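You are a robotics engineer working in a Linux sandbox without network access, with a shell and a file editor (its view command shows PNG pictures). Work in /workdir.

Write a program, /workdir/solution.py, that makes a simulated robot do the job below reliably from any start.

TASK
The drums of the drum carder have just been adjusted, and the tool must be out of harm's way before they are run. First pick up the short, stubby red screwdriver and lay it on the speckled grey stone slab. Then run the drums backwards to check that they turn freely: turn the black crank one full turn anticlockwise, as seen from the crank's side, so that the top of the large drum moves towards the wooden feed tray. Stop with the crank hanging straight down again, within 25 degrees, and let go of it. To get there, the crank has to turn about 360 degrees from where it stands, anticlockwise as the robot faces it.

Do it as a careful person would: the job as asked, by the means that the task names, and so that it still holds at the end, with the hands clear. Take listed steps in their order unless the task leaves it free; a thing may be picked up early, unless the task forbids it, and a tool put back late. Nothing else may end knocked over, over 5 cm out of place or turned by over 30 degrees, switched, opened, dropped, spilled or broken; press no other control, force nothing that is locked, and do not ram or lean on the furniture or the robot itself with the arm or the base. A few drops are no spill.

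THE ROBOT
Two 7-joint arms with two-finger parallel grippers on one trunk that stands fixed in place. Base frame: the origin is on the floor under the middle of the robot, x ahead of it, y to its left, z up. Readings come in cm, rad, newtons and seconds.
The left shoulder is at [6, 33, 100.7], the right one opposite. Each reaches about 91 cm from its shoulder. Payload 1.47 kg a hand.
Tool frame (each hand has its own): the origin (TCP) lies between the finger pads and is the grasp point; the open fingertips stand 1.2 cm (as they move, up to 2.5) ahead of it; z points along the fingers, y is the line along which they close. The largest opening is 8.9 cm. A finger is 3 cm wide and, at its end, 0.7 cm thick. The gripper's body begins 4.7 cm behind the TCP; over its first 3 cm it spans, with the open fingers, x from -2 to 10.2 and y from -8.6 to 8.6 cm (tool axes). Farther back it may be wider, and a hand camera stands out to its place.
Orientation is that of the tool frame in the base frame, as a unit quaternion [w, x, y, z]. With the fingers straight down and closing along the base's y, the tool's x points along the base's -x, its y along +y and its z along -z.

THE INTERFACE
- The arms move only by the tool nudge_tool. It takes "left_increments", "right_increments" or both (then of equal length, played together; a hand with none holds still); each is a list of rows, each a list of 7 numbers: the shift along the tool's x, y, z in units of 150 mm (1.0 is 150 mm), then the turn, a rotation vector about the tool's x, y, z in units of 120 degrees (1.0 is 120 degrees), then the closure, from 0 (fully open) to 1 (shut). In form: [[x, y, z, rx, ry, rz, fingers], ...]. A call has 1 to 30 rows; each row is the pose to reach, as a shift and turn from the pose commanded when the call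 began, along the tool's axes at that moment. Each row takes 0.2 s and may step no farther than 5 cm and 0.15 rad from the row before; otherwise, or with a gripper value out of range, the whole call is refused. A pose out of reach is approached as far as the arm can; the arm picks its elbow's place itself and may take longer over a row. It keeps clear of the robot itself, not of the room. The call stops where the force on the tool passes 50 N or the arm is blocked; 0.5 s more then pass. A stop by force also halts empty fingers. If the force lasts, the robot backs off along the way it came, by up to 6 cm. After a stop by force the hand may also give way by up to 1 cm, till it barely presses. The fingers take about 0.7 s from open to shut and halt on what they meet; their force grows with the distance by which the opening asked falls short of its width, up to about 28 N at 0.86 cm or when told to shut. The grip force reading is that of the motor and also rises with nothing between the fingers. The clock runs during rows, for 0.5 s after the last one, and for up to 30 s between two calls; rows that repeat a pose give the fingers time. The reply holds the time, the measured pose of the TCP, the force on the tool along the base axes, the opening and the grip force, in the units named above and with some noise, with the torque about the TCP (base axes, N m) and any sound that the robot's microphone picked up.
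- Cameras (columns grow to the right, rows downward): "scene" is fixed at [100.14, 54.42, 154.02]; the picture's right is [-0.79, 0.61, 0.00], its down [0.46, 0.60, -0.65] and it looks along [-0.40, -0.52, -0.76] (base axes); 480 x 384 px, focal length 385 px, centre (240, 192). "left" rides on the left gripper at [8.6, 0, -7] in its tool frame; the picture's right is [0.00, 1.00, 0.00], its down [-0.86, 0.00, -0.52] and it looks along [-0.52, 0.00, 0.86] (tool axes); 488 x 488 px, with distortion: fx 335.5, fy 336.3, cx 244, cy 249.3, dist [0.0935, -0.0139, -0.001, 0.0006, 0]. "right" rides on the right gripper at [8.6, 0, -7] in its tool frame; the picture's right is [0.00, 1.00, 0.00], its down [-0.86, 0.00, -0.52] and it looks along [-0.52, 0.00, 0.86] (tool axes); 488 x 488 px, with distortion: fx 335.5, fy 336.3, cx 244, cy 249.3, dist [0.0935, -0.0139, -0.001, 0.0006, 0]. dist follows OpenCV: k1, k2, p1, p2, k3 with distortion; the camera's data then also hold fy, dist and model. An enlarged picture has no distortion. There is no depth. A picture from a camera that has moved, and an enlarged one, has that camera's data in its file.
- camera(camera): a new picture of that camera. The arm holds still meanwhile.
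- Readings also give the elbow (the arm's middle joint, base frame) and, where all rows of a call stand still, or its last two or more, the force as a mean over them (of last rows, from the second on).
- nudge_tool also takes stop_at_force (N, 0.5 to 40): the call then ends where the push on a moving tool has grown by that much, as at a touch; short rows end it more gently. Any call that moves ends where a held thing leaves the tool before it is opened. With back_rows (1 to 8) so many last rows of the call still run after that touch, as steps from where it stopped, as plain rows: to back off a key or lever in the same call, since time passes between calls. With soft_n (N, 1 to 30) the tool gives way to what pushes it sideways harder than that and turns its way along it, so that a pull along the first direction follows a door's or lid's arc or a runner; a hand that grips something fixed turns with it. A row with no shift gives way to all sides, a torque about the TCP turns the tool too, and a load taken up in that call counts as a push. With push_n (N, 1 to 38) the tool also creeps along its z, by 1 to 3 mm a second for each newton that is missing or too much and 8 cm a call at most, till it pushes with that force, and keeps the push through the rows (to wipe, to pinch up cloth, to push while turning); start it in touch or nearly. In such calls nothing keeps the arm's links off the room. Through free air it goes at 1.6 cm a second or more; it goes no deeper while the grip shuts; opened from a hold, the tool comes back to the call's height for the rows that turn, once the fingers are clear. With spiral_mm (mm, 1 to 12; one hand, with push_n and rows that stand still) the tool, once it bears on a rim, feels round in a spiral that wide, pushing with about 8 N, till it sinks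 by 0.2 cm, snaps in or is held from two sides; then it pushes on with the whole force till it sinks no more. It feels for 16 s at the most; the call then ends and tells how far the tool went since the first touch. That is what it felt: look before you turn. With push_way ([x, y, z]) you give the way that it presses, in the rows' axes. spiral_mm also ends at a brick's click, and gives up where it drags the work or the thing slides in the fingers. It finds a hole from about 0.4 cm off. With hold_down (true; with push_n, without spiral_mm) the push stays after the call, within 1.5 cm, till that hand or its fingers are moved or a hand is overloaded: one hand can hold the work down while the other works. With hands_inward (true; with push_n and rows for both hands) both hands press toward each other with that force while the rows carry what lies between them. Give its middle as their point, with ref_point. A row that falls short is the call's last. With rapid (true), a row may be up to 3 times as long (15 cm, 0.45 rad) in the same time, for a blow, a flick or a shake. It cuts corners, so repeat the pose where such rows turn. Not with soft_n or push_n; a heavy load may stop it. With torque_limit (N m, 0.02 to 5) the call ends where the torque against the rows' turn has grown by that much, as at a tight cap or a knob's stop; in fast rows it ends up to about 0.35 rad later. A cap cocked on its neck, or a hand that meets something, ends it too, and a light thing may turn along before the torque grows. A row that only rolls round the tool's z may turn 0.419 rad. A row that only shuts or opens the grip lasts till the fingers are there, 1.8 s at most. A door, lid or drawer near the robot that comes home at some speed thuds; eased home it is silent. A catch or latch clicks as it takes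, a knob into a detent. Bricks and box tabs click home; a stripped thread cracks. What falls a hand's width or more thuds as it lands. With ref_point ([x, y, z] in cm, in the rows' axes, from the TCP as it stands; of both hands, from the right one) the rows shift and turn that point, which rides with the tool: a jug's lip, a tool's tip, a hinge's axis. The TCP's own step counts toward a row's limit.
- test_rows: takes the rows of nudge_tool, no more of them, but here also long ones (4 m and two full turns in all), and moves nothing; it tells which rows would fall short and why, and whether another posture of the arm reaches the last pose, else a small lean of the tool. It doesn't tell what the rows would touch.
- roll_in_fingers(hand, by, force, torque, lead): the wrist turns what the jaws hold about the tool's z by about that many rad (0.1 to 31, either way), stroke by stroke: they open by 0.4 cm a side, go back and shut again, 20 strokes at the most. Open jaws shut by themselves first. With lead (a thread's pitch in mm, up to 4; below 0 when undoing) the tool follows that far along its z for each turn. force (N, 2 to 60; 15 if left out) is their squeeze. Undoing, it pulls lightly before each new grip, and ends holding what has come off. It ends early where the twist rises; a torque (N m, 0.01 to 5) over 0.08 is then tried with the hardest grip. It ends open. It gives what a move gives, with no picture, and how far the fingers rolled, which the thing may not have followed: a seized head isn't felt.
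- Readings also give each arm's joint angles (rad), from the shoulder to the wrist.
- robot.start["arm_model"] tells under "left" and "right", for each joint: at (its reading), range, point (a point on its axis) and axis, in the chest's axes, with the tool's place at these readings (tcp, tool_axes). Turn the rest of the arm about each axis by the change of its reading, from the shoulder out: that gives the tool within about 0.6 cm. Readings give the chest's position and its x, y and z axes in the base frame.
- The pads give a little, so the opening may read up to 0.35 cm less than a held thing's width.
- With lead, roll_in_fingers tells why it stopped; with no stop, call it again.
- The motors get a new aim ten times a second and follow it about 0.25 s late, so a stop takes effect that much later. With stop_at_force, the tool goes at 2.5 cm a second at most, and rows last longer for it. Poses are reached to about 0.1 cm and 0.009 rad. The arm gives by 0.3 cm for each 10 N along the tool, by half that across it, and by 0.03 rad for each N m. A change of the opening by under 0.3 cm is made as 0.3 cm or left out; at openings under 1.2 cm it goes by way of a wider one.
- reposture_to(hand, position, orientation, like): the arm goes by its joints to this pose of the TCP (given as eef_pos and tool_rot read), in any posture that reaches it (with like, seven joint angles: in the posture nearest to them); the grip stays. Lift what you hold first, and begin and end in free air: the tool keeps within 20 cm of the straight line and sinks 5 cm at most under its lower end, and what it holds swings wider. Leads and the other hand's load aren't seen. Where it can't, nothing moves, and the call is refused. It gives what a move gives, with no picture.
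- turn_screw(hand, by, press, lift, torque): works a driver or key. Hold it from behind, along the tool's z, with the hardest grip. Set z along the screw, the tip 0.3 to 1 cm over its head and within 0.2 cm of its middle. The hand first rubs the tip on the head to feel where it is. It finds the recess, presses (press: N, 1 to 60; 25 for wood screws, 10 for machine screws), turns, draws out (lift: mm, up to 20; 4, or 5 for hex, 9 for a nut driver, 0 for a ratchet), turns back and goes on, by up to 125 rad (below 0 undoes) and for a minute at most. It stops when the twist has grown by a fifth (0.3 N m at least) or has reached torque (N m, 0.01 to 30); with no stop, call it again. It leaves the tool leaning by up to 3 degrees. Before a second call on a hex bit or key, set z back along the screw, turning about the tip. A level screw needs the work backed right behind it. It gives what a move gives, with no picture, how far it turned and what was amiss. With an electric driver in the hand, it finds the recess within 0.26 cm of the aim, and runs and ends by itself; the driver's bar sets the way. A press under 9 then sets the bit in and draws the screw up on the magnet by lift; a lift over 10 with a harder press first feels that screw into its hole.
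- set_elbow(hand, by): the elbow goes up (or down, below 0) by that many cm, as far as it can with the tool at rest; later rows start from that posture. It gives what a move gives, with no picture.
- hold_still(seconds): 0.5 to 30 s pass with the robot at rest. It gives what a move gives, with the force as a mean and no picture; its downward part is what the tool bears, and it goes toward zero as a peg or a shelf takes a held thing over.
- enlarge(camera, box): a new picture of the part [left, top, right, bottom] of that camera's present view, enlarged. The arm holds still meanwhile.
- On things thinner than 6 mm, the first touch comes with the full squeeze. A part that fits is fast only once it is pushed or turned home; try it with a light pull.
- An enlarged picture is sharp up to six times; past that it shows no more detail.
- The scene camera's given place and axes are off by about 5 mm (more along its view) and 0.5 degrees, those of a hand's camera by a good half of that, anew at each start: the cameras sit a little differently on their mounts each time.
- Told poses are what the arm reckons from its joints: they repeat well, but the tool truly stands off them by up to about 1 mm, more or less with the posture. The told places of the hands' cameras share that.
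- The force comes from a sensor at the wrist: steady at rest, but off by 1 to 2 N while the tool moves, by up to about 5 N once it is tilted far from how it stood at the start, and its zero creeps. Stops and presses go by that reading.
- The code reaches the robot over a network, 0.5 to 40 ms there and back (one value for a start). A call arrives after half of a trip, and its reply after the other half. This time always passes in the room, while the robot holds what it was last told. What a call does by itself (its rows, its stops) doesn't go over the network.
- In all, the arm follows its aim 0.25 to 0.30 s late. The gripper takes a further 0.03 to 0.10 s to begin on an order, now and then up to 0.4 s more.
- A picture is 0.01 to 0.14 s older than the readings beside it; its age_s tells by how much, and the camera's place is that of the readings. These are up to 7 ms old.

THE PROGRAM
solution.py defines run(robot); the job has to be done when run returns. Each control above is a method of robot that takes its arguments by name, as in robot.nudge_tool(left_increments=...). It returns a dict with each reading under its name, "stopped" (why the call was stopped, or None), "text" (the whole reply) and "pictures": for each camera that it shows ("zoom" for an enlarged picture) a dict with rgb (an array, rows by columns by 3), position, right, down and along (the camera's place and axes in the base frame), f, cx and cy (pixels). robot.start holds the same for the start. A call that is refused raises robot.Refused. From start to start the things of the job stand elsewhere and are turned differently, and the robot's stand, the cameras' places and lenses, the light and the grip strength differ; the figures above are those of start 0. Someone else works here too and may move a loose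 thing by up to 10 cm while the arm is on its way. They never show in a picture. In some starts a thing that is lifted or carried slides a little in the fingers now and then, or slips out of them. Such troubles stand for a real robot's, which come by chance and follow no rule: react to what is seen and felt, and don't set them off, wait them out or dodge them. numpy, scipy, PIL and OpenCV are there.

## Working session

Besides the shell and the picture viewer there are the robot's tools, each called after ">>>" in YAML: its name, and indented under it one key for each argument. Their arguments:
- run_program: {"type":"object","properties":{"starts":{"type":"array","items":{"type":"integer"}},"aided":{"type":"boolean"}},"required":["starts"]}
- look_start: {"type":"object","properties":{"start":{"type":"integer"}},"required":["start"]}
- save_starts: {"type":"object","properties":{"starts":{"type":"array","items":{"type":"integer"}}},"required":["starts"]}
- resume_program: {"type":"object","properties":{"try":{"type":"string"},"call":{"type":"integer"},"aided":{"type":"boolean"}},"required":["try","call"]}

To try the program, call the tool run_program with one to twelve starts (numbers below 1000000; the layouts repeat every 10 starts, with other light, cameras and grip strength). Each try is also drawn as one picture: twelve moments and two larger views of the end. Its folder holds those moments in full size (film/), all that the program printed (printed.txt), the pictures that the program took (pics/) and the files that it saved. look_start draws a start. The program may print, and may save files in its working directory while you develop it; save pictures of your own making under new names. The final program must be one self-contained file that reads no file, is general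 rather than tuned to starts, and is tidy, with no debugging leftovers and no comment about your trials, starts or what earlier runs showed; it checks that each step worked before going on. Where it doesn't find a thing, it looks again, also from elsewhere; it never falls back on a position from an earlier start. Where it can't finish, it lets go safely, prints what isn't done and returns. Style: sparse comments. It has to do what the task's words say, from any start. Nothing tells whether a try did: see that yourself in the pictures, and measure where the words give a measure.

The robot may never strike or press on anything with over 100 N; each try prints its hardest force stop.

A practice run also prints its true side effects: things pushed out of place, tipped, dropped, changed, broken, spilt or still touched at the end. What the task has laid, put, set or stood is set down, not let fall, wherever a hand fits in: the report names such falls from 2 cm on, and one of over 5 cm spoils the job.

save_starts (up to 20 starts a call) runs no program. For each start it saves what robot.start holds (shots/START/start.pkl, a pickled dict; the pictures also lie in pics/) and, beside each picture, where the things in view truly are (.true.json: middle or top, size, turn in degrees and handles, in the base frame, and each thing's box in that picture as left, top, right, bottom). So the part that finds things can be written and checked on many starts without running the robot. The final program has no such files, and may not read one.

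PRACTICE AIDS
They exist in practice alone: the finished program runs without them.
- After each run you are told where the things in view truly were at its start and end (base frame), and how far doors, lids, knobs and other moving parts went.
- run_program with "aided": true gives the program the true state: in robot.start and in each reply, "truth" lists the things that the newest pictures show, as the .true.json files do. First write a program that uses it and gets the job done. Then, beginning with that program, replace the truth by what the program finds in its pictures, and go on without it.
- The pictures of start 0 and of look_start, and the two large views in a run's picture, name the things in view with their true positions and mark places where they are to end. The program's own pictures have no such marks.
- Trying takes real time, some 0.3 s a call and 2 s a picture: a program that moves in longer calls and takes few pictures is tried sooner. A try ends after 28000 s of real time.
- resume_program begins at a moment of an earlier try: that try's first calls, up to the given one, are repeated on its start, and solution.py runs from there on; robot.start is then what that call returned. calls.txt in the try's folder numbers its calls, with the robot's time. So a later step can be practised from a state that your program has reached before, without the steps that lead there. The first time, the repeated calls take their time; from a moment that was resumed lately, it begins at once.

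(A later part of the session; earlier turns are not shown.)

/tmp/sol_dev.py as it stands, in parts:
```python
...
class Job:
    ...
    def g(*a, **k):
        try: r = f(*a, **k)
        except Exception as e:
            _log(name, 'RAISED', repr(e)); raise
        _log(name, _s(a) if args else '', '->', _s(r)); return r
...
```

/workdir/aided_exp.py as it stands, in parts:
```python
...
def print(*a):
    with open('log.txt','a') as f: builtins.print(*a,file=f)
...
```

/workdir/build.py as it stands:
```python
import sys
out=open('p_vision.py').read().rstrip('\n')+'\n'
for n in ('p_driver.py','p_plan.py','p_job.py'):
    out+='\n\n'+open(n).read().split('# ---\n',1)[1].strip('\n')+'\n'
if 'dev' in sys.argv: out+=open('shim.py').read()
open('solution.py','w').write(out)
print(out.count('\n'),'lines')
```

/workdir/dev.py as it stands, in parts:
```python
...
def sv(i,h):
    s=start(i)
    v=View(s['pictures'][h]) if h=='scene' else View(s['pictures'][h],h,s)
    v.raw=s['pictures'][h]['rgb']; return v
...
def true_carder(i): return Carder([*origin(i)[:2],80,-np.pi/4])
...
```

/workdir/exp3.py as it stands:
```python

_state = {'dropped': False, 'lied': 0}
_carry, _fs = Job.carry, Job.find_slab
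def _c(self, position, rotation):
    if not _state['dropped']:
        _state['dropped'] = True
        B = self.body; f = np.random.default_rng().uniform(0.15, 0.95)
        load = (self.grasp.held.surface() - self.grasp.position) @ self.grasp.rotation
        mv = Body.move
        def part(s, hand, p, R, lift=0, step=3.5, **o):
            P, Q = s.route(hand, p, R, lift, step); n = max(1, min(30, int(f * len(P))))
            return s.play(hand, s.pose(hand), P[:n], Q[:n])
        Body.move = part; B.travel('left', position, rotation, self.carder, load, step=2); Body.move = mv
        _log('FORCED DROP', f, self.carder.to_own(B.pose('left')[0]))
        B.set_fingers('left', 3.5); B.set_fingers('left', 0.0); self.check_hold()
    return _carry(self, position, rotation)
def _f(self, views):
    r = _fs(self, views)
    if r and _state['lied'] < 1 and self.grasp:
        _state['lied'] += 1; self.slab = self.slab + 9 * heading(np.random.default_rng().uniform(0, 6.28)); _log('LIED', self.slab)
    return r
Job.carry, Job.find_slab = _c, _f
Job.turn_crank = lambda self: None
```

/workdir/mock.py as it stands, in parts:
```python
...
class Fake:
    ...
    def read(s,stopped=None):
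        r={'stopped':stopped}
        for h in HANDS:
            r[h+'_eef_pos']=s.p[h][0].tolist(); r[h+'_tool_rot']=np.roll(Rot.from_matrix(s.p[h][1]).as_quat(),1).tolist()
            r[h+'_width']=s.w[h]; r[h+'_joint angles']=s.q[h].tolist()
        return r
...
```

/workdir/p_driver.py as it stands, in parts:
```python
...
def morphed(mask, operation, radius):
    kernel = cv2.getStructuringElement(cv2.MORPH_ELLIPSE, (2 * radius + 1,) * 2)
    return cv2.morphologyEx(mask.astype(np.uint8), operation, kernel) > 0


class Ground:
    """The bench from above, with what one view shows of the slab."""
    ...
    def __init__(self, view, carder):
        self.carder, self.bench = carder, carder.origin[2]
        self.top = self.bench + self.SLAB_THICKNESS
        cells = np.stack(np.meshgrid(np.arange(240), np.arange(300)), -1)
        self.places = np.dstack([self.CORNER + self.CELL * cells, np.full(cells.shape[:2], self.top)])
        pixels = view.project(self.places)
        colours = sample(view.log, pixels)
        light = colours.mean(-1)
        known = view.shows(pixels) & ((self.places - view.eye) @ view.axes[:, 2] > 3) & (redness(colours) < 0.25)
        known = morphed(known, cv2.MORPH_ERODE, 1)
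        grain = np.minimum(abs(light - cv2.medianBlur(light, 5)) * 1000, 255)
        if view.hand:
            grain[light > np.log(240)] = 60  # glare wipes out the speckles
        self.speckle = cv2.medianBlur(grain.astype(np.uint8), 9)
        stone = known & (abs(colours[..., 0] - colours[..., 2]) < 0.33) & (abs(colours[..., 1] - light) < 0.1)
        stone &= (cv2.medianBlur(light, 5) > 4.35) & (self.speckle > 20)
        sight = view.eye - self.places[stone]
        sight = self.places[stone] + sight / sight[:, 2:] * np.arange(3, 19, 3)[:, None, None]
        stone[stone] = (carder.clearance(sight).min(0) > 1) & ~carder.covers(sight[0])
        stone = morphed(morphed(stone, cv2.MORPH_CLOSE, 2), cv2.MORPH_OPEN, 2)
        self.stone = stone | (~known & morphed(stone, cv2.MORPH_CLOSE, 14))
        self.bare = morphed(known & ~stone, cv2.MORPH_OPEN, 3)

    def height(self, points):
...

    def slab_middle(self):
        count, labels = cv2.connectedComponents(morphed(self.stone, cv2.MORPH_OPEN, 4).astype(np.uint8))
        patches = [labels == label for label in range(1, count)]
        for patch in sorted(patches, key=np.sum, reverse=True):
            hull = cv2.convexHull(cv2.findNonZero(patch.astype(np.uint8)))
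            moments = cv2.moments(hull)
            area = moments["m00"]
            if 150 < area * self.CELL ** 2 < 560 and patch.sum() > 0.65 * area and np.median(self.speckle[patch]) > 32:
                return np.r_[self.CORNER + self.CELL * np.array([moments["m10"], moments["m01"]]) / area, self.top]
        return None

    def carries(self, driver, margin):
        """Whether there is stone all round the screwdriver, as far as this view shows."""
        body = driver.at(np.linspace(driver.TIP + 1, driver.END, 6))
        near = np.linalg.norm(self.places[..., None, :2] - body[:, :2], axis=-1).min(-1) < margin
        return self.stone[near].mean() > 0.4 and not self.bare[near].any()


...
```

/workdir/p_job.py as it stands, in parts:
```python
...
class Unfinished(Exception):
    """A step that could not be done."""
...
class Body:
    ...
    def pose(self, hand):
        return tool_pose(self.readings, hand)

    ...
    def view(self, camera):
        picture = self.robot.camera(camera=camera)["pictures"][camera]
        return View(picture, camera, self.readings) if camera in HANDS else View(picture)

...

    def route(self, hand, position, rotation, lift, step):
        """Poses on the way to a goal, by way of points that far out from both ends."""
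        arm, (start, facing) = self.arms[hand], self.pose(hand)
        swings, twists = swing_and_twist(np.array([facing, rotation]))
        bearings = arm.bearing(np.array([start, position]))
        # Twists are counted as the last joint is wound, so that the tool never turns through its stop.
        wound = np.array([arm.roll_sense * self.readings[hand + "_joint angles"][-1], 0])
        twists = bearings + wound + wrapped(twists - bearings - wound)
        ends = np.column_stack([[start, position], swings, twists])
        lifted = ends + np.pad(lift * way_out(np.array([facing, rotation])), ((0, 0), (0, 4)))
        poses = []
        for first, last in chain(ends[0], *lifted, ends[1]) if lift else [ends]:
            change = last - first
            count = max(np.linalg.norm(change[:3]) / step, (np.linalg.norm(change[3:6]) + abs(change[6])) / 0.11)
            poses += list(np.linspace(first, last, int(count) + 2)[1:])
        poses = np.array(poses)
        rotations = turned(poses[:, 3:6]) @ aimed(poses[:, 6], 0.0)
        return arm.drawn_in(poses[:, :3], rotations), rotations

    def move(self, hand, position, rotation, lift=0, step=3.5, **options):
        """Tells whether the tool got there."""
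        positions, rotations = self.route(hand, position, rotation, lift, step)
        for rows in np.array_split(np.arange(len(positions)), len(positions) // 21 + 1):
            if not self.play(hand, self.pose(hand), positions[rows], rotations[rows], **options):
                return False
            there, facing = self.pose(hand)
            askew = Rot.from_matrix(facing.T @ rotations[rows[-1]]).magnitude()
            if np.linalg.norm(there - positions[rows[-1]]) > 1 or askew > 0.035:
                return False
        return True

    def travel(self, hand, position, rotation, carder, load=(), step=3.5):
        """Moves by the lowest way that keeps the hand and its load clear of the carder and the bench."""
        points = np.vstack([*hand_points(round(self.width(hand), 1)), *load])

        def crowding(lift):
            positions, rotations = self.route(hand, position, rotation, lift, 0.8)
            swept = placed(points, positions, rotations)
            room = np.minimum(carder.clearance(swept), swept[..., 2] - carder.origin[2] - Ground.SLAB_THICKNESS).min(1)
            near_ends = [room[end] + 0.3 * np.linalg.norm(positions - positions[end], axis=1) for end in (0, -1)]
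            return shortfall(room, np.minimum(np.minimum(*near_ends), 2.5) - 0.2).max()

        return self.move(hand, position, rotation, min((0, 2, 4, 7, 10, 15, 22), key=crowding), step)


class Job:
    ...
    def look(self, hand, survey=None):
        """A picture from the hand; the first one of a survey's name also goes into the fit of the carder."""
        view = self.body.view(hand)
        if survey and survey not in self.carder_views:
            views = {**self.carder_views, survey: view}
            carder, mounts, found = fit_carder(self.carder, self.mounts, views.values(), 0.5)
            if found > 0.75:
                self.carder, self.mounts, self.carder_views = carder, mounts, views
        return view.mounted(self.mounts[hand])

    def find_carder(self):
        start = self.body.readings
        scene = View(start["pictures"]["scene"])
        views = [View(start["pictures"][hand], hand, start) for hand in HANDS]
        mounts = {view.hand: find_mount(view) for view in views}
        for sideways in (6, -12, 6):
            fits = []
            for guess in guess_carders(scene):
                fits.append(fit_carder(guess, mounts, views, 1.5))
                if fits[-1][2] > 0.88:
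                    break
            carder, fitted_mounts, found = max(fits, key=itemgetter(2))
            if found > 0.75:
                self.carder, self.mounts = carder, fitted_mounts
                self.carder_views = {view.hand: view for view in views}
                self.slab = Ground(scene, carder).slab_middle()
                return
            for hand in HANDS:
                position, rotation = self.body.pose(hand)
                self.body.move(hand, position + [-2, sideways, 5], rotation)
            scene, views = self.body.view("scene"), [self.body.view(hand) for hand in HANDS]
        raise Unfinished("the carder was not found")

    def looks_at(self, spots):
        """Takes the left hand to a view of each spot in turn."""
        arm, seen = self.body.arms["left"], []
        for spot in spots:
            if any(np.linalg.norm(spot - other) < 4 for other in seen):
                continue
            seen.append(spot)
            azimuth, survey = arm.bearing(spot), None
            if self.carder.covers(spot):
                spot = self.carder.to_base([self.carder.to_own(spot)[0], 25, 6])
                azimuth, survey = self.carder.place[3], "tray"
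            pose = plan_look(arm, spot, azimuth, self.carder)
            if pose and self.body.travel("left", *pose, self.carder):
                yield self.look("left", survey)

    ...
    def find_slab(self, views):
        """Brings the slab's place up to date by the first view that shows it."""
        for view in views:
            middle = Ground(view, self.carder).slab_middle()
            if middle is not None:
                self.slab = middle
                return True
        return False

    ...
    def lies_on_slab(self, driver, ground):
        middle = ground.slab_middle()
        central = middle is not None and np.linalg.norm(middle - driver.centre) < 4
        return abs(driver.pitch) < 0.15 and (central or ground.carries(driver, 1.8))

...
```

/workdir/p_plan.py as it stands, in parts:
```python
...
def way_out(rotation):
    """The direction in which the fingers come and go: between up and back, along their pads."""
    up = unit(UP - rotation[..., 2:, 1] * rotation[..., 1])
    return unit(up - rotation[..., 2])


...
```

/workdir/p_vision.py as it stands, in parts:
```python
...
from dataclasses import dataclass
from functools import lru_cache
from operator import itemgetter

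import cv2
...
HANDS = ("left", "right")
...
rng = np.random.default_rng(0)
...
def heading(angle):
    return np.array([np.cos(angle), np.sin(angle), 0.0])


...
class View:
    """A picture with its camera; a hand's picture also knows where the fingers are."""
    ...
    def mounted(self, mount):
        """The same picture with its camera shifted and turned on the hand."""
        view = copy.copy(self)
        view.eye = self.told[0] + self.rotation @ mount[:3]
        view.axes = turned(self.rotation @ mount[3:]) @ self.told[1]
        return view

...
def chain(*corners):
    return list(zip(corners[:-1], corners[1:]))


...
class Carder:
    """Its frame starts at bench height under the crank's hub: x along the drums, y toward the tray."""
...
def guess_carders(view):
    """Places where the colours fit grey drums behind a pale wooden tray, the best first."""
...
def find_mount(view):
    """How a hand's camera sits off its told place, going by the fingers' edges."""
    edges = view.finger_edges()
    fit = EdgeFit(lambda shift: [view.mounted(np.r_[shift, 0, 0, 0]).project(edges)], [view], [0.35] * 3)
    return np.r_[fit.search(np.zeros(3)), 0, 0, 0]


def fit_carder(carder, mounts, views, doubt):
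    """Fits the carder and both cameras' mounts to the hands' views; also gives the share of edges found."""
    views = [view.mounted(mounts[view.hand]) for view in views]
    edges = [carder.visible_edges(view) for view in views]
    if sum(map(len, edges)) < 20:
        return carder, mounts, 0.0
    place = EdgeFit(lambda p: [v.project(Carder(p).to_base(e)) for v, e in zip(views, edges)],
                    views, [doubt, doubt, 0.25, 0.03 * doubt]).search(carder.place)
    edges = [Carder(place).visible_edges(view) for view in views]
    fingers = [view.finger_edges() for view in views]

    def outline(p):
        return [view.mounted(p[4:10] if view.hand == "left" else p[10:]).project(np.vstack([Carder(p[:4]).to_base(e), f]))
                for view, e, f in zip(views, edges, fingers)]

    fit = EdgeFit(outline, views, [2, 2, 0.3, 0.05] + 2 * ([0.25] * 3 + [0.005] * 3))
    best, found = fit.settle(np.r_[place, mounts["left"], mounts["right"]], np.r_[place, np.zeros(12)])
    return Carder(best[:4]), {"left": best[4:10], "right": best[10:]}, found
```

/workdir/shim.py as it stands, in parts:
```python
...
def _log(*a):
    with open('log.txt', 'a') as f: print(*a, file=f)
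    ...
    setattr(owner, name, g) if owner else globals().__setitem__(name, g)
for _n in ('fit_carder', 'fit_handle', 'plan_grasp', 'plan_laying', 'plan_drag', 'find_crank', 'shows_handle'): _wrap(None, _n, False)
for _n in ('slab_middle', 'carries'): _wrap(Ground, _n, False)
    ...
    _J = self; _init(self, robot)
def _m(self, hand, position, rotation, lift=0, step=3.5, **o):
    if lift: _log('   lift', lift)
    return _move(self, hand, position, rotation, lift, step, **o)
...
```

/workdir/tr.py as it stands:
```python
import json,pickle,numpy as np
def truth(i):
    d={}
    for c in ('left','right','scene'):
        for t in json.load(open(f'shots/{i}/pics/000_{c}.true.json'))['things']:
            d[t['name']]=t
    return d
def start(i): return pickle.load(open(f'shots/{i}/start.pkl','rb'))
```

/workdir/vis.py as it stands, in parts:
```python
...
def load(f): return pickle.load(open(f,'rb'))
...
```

View /workdir/v/g.png

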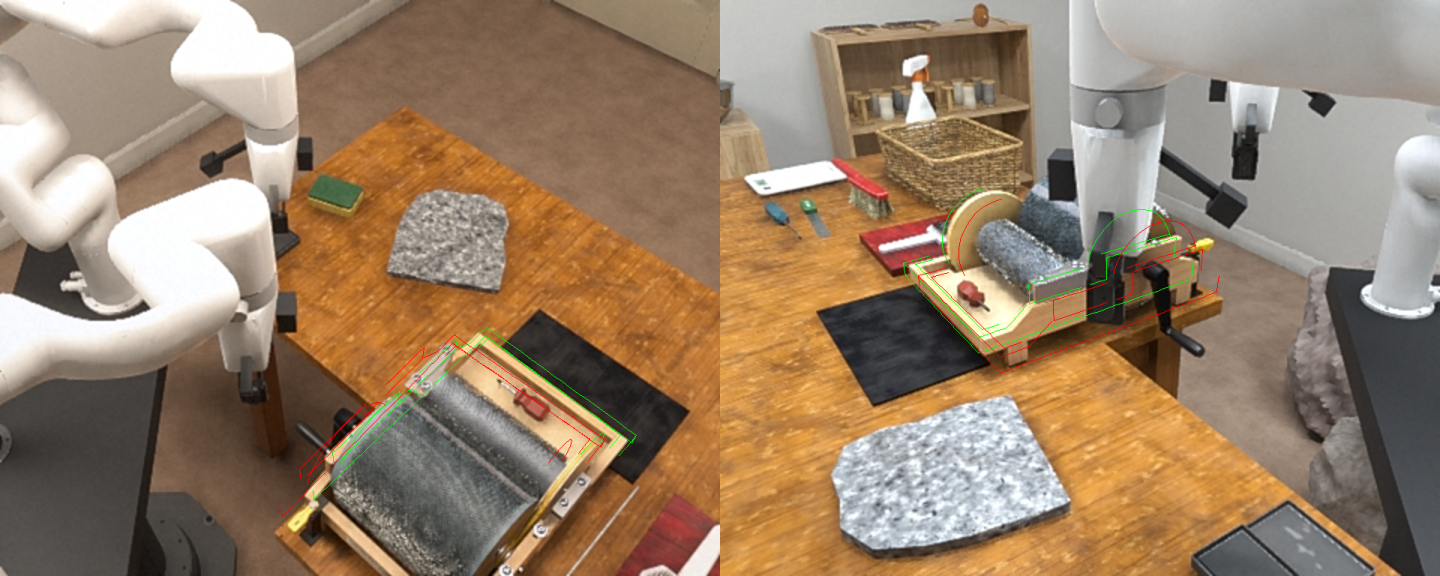

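```bash
cd /workdir && python3 - <<'EOF'
def sub(path, old, new):
    s=open(path).read(); assert s.count(old)==1,(path,old,s.count(old)); open(path,'w').write(s.replace(old,new))
sub('p_vision.py','[2, 2, 0.3, 0.05]','[2, 2, 0.5, 0.05]')
sub('p_vision.py','from functools import lru_cache\n','from functools import lru_cache\nfrom itertools import product\n')
open('p_vision.py','a').write('''

def scattered(carders, spread, rounds):
    """The carders, then copies of them that are shifted and turned at random."""
    for turn, carder in product(range(rounds), carders):
        yield Carder(carder.place + (turn > 0) * spread * rng.normal(size=4) * [1, 1, 0.05, 0.015])


def best_fit(fits):
    """The first fit that finds nearly all edges, else the best of them."""
    tried = []
    for fit in fits:
        tried.append(fit)
        if fit[2] > 0.95:
            break
    return max(tried, key=itemgetter(2))
''')
sub('p_job.py','''            carder, mounts, found = fit_carder(self.carder, self.mounts, views.values(), 0.5)
''','''            carder, mounts, found = best_fit(fit_carder(guess, self.mounts, views.values(), 0.6)
                                             for guess in scattered([self.carder], 1.5, 16))
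''')
s=open('p_job.py').read()
a=s.index('    def find_carder(self):'); b=s.index('    def looks_at(')
s=s[:a]+'''    def find_carder(self):
        start = self.body.readings
        scene = View(start["pictures"]["scene"])
        views = [View(start["pictures"][hand], hand, start) for hand in HANDS]
        for shift, least in ((None, 0.9), ((3, -5, 7), 0.88), ((-3, 12, 6), 0.85), ((5, -7, 0), 0.8)):
            if shift:
                for hand in HANDS:
                    position, rotation = self.body.pose(hand)
                    self.body.move(hand, position + shift, rotation)
                scene, views = self.body.view("scene"), [self.body.view(hand) for hand in HANDS]
            carder, mounts, found = best_fit(fit_carder(guess, {view.hand: find_mount(view) for view in views}, views, 1.5)
                                             for guess in scattered(list(guess_carders(scene)), 2.5, 25))
            if found > least:
                self.carder, self.mounts = carder, mounts
                self.carder_views = {view.hand: view for view in views}
                self.slab = Ground(scene, carder).slab_middle()
                return
        raise Unfinished("the carder was not found")

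'''+s[b:]
open('p_job.py','w').write(s)

sub('p_job.py','''        """Poses on the way to a goal, by way of points that far out from both ends."""''','''        """Poses on the way to a goal, by way of points that far out from its start and its end."""''')
sub('p_job.py','def route(self, hand, position, rotation, lift, step):','def route(self, hand, position, rotation, lifts, step):')
sub('p_job.py','''        lifted = ends + np.pad(lift * way_out(np.array([facing, rotation])), ((0, 0), (0, 4)))
        poses = []
        for first, last in chain(ends[0], *lifted, ends[1]) if lift else [ends]:
''','''        outs = np.pad(way_out(np.array([facing, rotation])), ((0, 0), (0, 4)))
        poses = []
        for first, last in chain(ends[0], *(end + lift * out for end, lift, out in zip(ends, lifts, outs) if lift), ends[1]):
''')
sub('p_job.py','def move(self, hand, position, rotation, lift=0, step=3.5, **options):','def move(self, hand, position, rotation, lifts=(0, 0), step=3.5, **options):')
sub('p_job.py','positions, rotations = self.route(hand, position, rotation, lift, step)','positions, rotations = self.route(hand, position, rotation, lifts, step)')
sub('p_job.py','''        def crowding(lift):
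            positions, rotations = self.route(hand, position, rotation, lift, 0.8)''','''        def crowding(lifts):
            positions, rotations = self.route(hand, position, rotation, lifts, 0.8)''')
sub('p_job.py','''        return self.move(hand, position, rotation, min((0, 2, 4, 7, 10, 15, 22), key=crowding), step)
''','''        choices = sorted(product((0, 2, 4, 7, 10, 15, 22), repeat=2), key=lambda lifts: lifts[0] + 1.5 * lifts[1])
        clear = next((lifts for lifts in choices if crowding(lifts) == 0), None)
        return self.move(hand, position, rotation, clear or min(choices, key=crowding), step)
''')
sub('shim.py','''def _m(self, hand, position, rotation, lift=0, step=3.5, **o):
    if lift: _log('   lift', lift)''','''def _m(self, hand, position, rotation, lift=(0, 0), step=3.5, **o):
    if any(lift): _log('   lift', lift)''')
sub('shim.py',"for _n in ('fit_carder', ","for _n in ('best_fit', ")
sub('exp3.py','lift=0','lift=(0,0)')

sub('p_driver.py','''        self.bare = morphed(known & ~stone, cv2.MORPH_OPEN, 3)
''','''        self.known, self.bare = known, morphed(known & ~stone, cv2.MORPH_OPEN, 3)
''')
s=open('p_driver.py').read()
a=s.index('    def slab_middle(self):'); b=s.index('    def carries(')
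s=s[:a]+'''    def slab_middle(self, expected=None):
        """The slab's middle, or None; what is hidden round the expected middle counts as stone."""
        stone = self.stone
        if expected is not None:
            stone = stone | (~self.known & (np.linalg.norm(self.places - expected, axis=-1) < 9.5))
        count, labels = cv2.connectedComponents(morphed(stone, cv2.MORPH_OPEN, 4).astype(np.uint8))
        patches = [labels == label for label in range(1, count)]
        for patch in sorted(patches, key=np.sum, reverse=True):
            hull = cv2.convexHull(cv2.findNonZero(patch.astype(np.uint8)))
            moments = cv2.moments(hull)
            area, seen = moments["m00"], patch & self.known
            if (150 < area * self.CELL ** 2 < 560 and patch.sum() > 0.65 * area and seen.sum() > 0.2 * area
                    and np.median(self.speckle[seen]) > 32):
                return np.r_[self.CORNER + self.CELL * np.array([moments["m10"], moments["m01"]]) / area, self.top]
        return None

'''+s[b:]
open('p_driver.py','w').write(s)
sub('p_job.py','middle = Ground(view, self.carder).slab_middle()','middle = Ground(view, self.carder).slab_middle(self.slab)')
sub('p_job.py','middle = ground.slab_middle()','middle = ground.slab_middle(self.slab)')
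EOF
cat > t35.py <<'EOF'
import os; os.environ['OMP_NUM_THREADS']='1'; os.environ['OPENBLAS_NUM_THREADS']='1'
from dev import *
import p_vision, sys, time
from multiprocessing import Pool
cv2.setNumThreads(1)
def job(x):
    i,seed=x; p_vision.rng=np.random.default_rng(seed); t=time.time()
    c=true_carder(i); scene=sv(i,'scene'); views=[sv(i,h) for h in HANDS]
    f,m,found=best_fit(fit_carder(guess, {view.hand: find_mount(view) for view in views}, views, 1.5) for guess in scattered(list(guess_carders(scene)), 2.5, 25))
    return i,seed,f.place-c.place,found,time.time()-t
if __name__=='__main__':
    with Pool(2) as p: R=p.map(job,[(i,s) for i in range(100) for s in (0,1,2)],1)
    np.set_printoptions(precision=2,suppress=True)
    E=np.array([r[2] for r in R])
    print('fit',E.mean(0),E.std(0),np.mean([r[4] for r in R]),max(r[4] for r in R))
    for r in R:
        if r[3]<0.92 or abs(r[2][:3]).max()>0.45: print(*r)
EOF
time python3 t35.py
python3 - <<'EOF'
import sys; sys.path.insert(0,'/workdir')
from tr import *
import os; os.chdir('/workdir')
for i in range(10): t=truth(i)['granite slab']; print(i,t['size'],end='; ')
EOF
```

```text
fit [-0.03  0.03  0.03  0.  ] [0.1  0.08 0.1  0.  ] 0.5093209489186605 6.2411415576934814
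10 0 [-0.53 -0.23  0.49  0.01] 0.9680851063829787 0.7341828346252441
10 1 [-0.53 -0.23  0.49  0.01] 0.9627659574468085 0.21809864044189453
10 2 [-0.51 -0.23  0.48  0.01] 0.9682539682539683 0.2260897159576416
18 0 [-0.5  -0.37  0.14 -0.01] 0.9214659685863874 6.157231569290161
18 1 [-0.5  -0.37  0.13 -0.01] 0.9270833333333334 6.110642194747925
18 2 [-0.52 -0.38  0.14 -0.01] 0.921875 5.940423011779785
0 [23.2, 21.1, 1.6]; 1 [23.2, 21.1, 1.6]; 2 [23.2, 21.1, 1.6]; 3 [23.2, 21.1, 1.6]; 4 [23.2, 21.1, 1.6]; 5 [23.2, 21.1, 1.6]; 6 [23.2, 21.1, 1.6]; 7 [23.2, 21.1, 1.6]; 8 [23.2, 21.1, 1.6]; 9 [23.2, 21.1, 1.6]; 
real	1m17.047s
user	2m26.957s
sys	0m5.049s
```

```bash
cd /workdir && cat > t36.py <<'EOF'
import os; os.environ['OMP_NUM_THREADS']='1'; os.environ['OPENBLAS_NUM_THREADS']='1'
from dev import *
from p_driver import *
import glob,re
np.set_printoptions(precision=1,suppress=True,linewidth=200)
R=[]
for d in sorted(glob.glob('runs/01[0347]_start*')):
    L=open(d+'/log.txt').read().splitlines(); i=int(d.split('start')[1])
    for k,l in enumerate(L[:-1]):
        if l.startswith('view') and L[k+1].startswith('slab_middle'):
            n=int(l.split()[1]); o=pickle.load(open(f'{d}/v{n:02d}.pkl','rb'))
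            v=View(o['pic']) if o['cam']=='scene' else View(o['pic'],'left',o['last']).mounted(o['mounts']['left'])
            T={t['name']:t for t in o['truth'] or []}; true=np.array((T.get('granite slab') or truth(i%10)['granite slab'])['centre'])+[0,0,0.8]
            G=Ground(v,Carder(o['place'])); hv=o['cam']=='scene' or np.linalg.norm((v.position-true)[:2])
            def e(p):
                m=G.slab_middle(p); return np.nan if m is None else np.linalg.norm((m-true)[:2])
            row=[e(None),e(true)]+[e(true+7*heading(a)) for a in (0,1.57,3.14,4.71)]
            R.append(row)
            if not row[1]<2.2: print(d[5:],n,o['cam'],round(hv,1),o['last']['left_width'],np.array(row))
R=np.array(R); print(len(R),np.nanmean(R,0),np.isnan(R).mean(0)*100,np.nanmax(R,0))
EOF
time python3 t36.py
```

```text
017_start12 14 scene 1 0.6 [2.8 2.8 2.8 4.  2.8 2.8]
017_start15 13 left 3.6 3.12 [6.3 2.4 4.7 2.3 2.5 4.7]
017_start15 14 left 15.3 3.12 [nan nan nan nan nan nan]
017_start15 15 scene 1 3.12 [3. 3. 3. 3. 3. 3.]
017_start15 16 left 2.2 3.12 [5.1 2.3 3.8 2.3 2.5 5. ]
017_start15 30 left 3.1 3.12 [5.8 2.4 4.1 2.5 2.4 5.2]
017_start15 31 left 8.7 3.12 [nan nan nan nan nan nan]
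017_start15 32 scene 1 3.12 [2.3 2.3 2.3 2.3 2.3 2.3]
017_start15 33 left 2.9 3.08 [5.7 2.3 4.1 2.6 2.4 5.3]
017_start15 34 left 8.5 3.08 [nan nan 5.4 nan nan nan]
017_start15 35 scene 1 3.08 [2.2 2.2 2.2 2.2 2.2 2.2]
017_start15 36 left 3.0 3.08 [5.8 2.3 4.2 2.6 2.4 5.2]
017_start16 10 left 12.2 3.07 [nan nan  6. nan nan nan]
017_start16 11 scene 1 3.07 [nan nan nan nan nan nan]
017_start16 16 left 7.2 3.07 [nan nan 4.6 nan nan 5.1]
72 [2.5 1.3 3.1 2.3 2.5 3. ] [13.9  8.3  4.2 12.5 12.5  6.9] [6.4 3.  6.2 5.3 6.3 6.4]
real	0m3.579s
user	0m3.235s
sys	0m0.427s
```

```bash
cd /workdir && cat > t37.py <<'EOF'
from dev import *
from p_driver import *
ims=[]
for d,n in (('017_start15',13),('017_start15',31),('017_start16',16),('014_start202',5)):
    o=pickle.load(open(f'runs/{d}/v{n:02d}.pkl','rb')); v=View(o['pic'],'left',o['last']).mounted(o['mounts']['left'])
    G=Ground(v,Carder(o['place'])); true=np.array(truth(int(d.split('start')[1])%10)['granite slab']['centre'])
    m=np.dstack([G.stone*255,G.known*90,G.bare*200]).astype(np.uint8); cx,cy=((true[:2]-G.CORNER)/G.CELL).astype(int)
    cv2.circle(m,(int(cx),int(cy)),24,(255,255,255),1)
    m=cv2.resize(m[cy-50:cy+50,max(0,cx-50):cx+50],(360,360),interpolation=cv2.INTER_NEAREST)
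    ims.append(np.vstack([cv2.resize(o['pic']['rgb'],(360,360)),m]))
cv2.imwrite('v/g.png',np.hstack(ims)[...,::-1])
EOF
python3 t37.py
```

```text
(no output)
```

View /workdir/v/g.png

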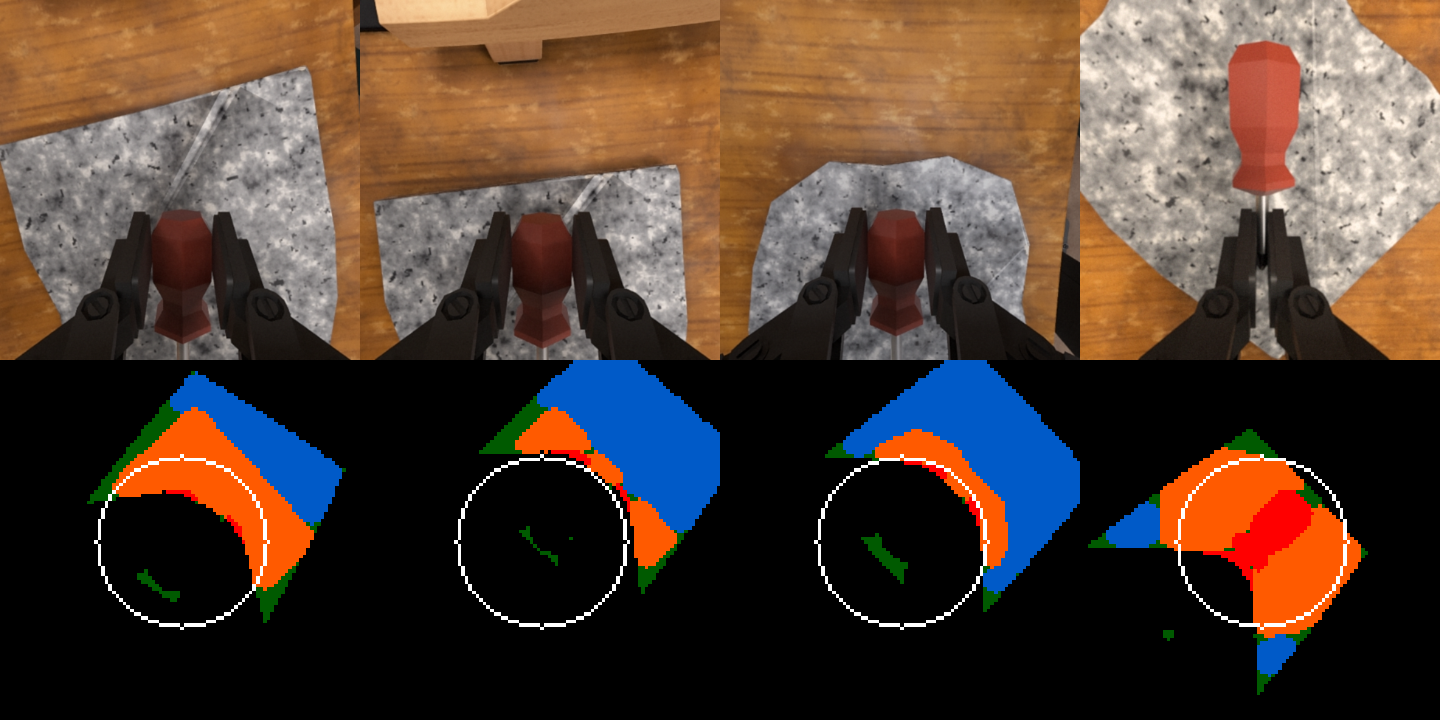

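```bash
cd /workdir && python3 - <<'EOF'
def sub(path, old, new):
    s=open(path).read(); assert s.count(old)==1,(path,old,s.count(old)); open(path,'w').write(s.replace(old,new))
sub('p_driver.py','return self.stone[near].mean() > 0.4 and not self.bare[near].any()','return (self.stone | ~self.known)[near].mean() > 0.6 and not self.bare[near].any()')
sub('exp3.py',"self.slab + 9 * heading","self.slab + 7 * heading")
EOF
python3 build.py dev && cat exp3.py >> solution.py
```

```text
1279 lines
```

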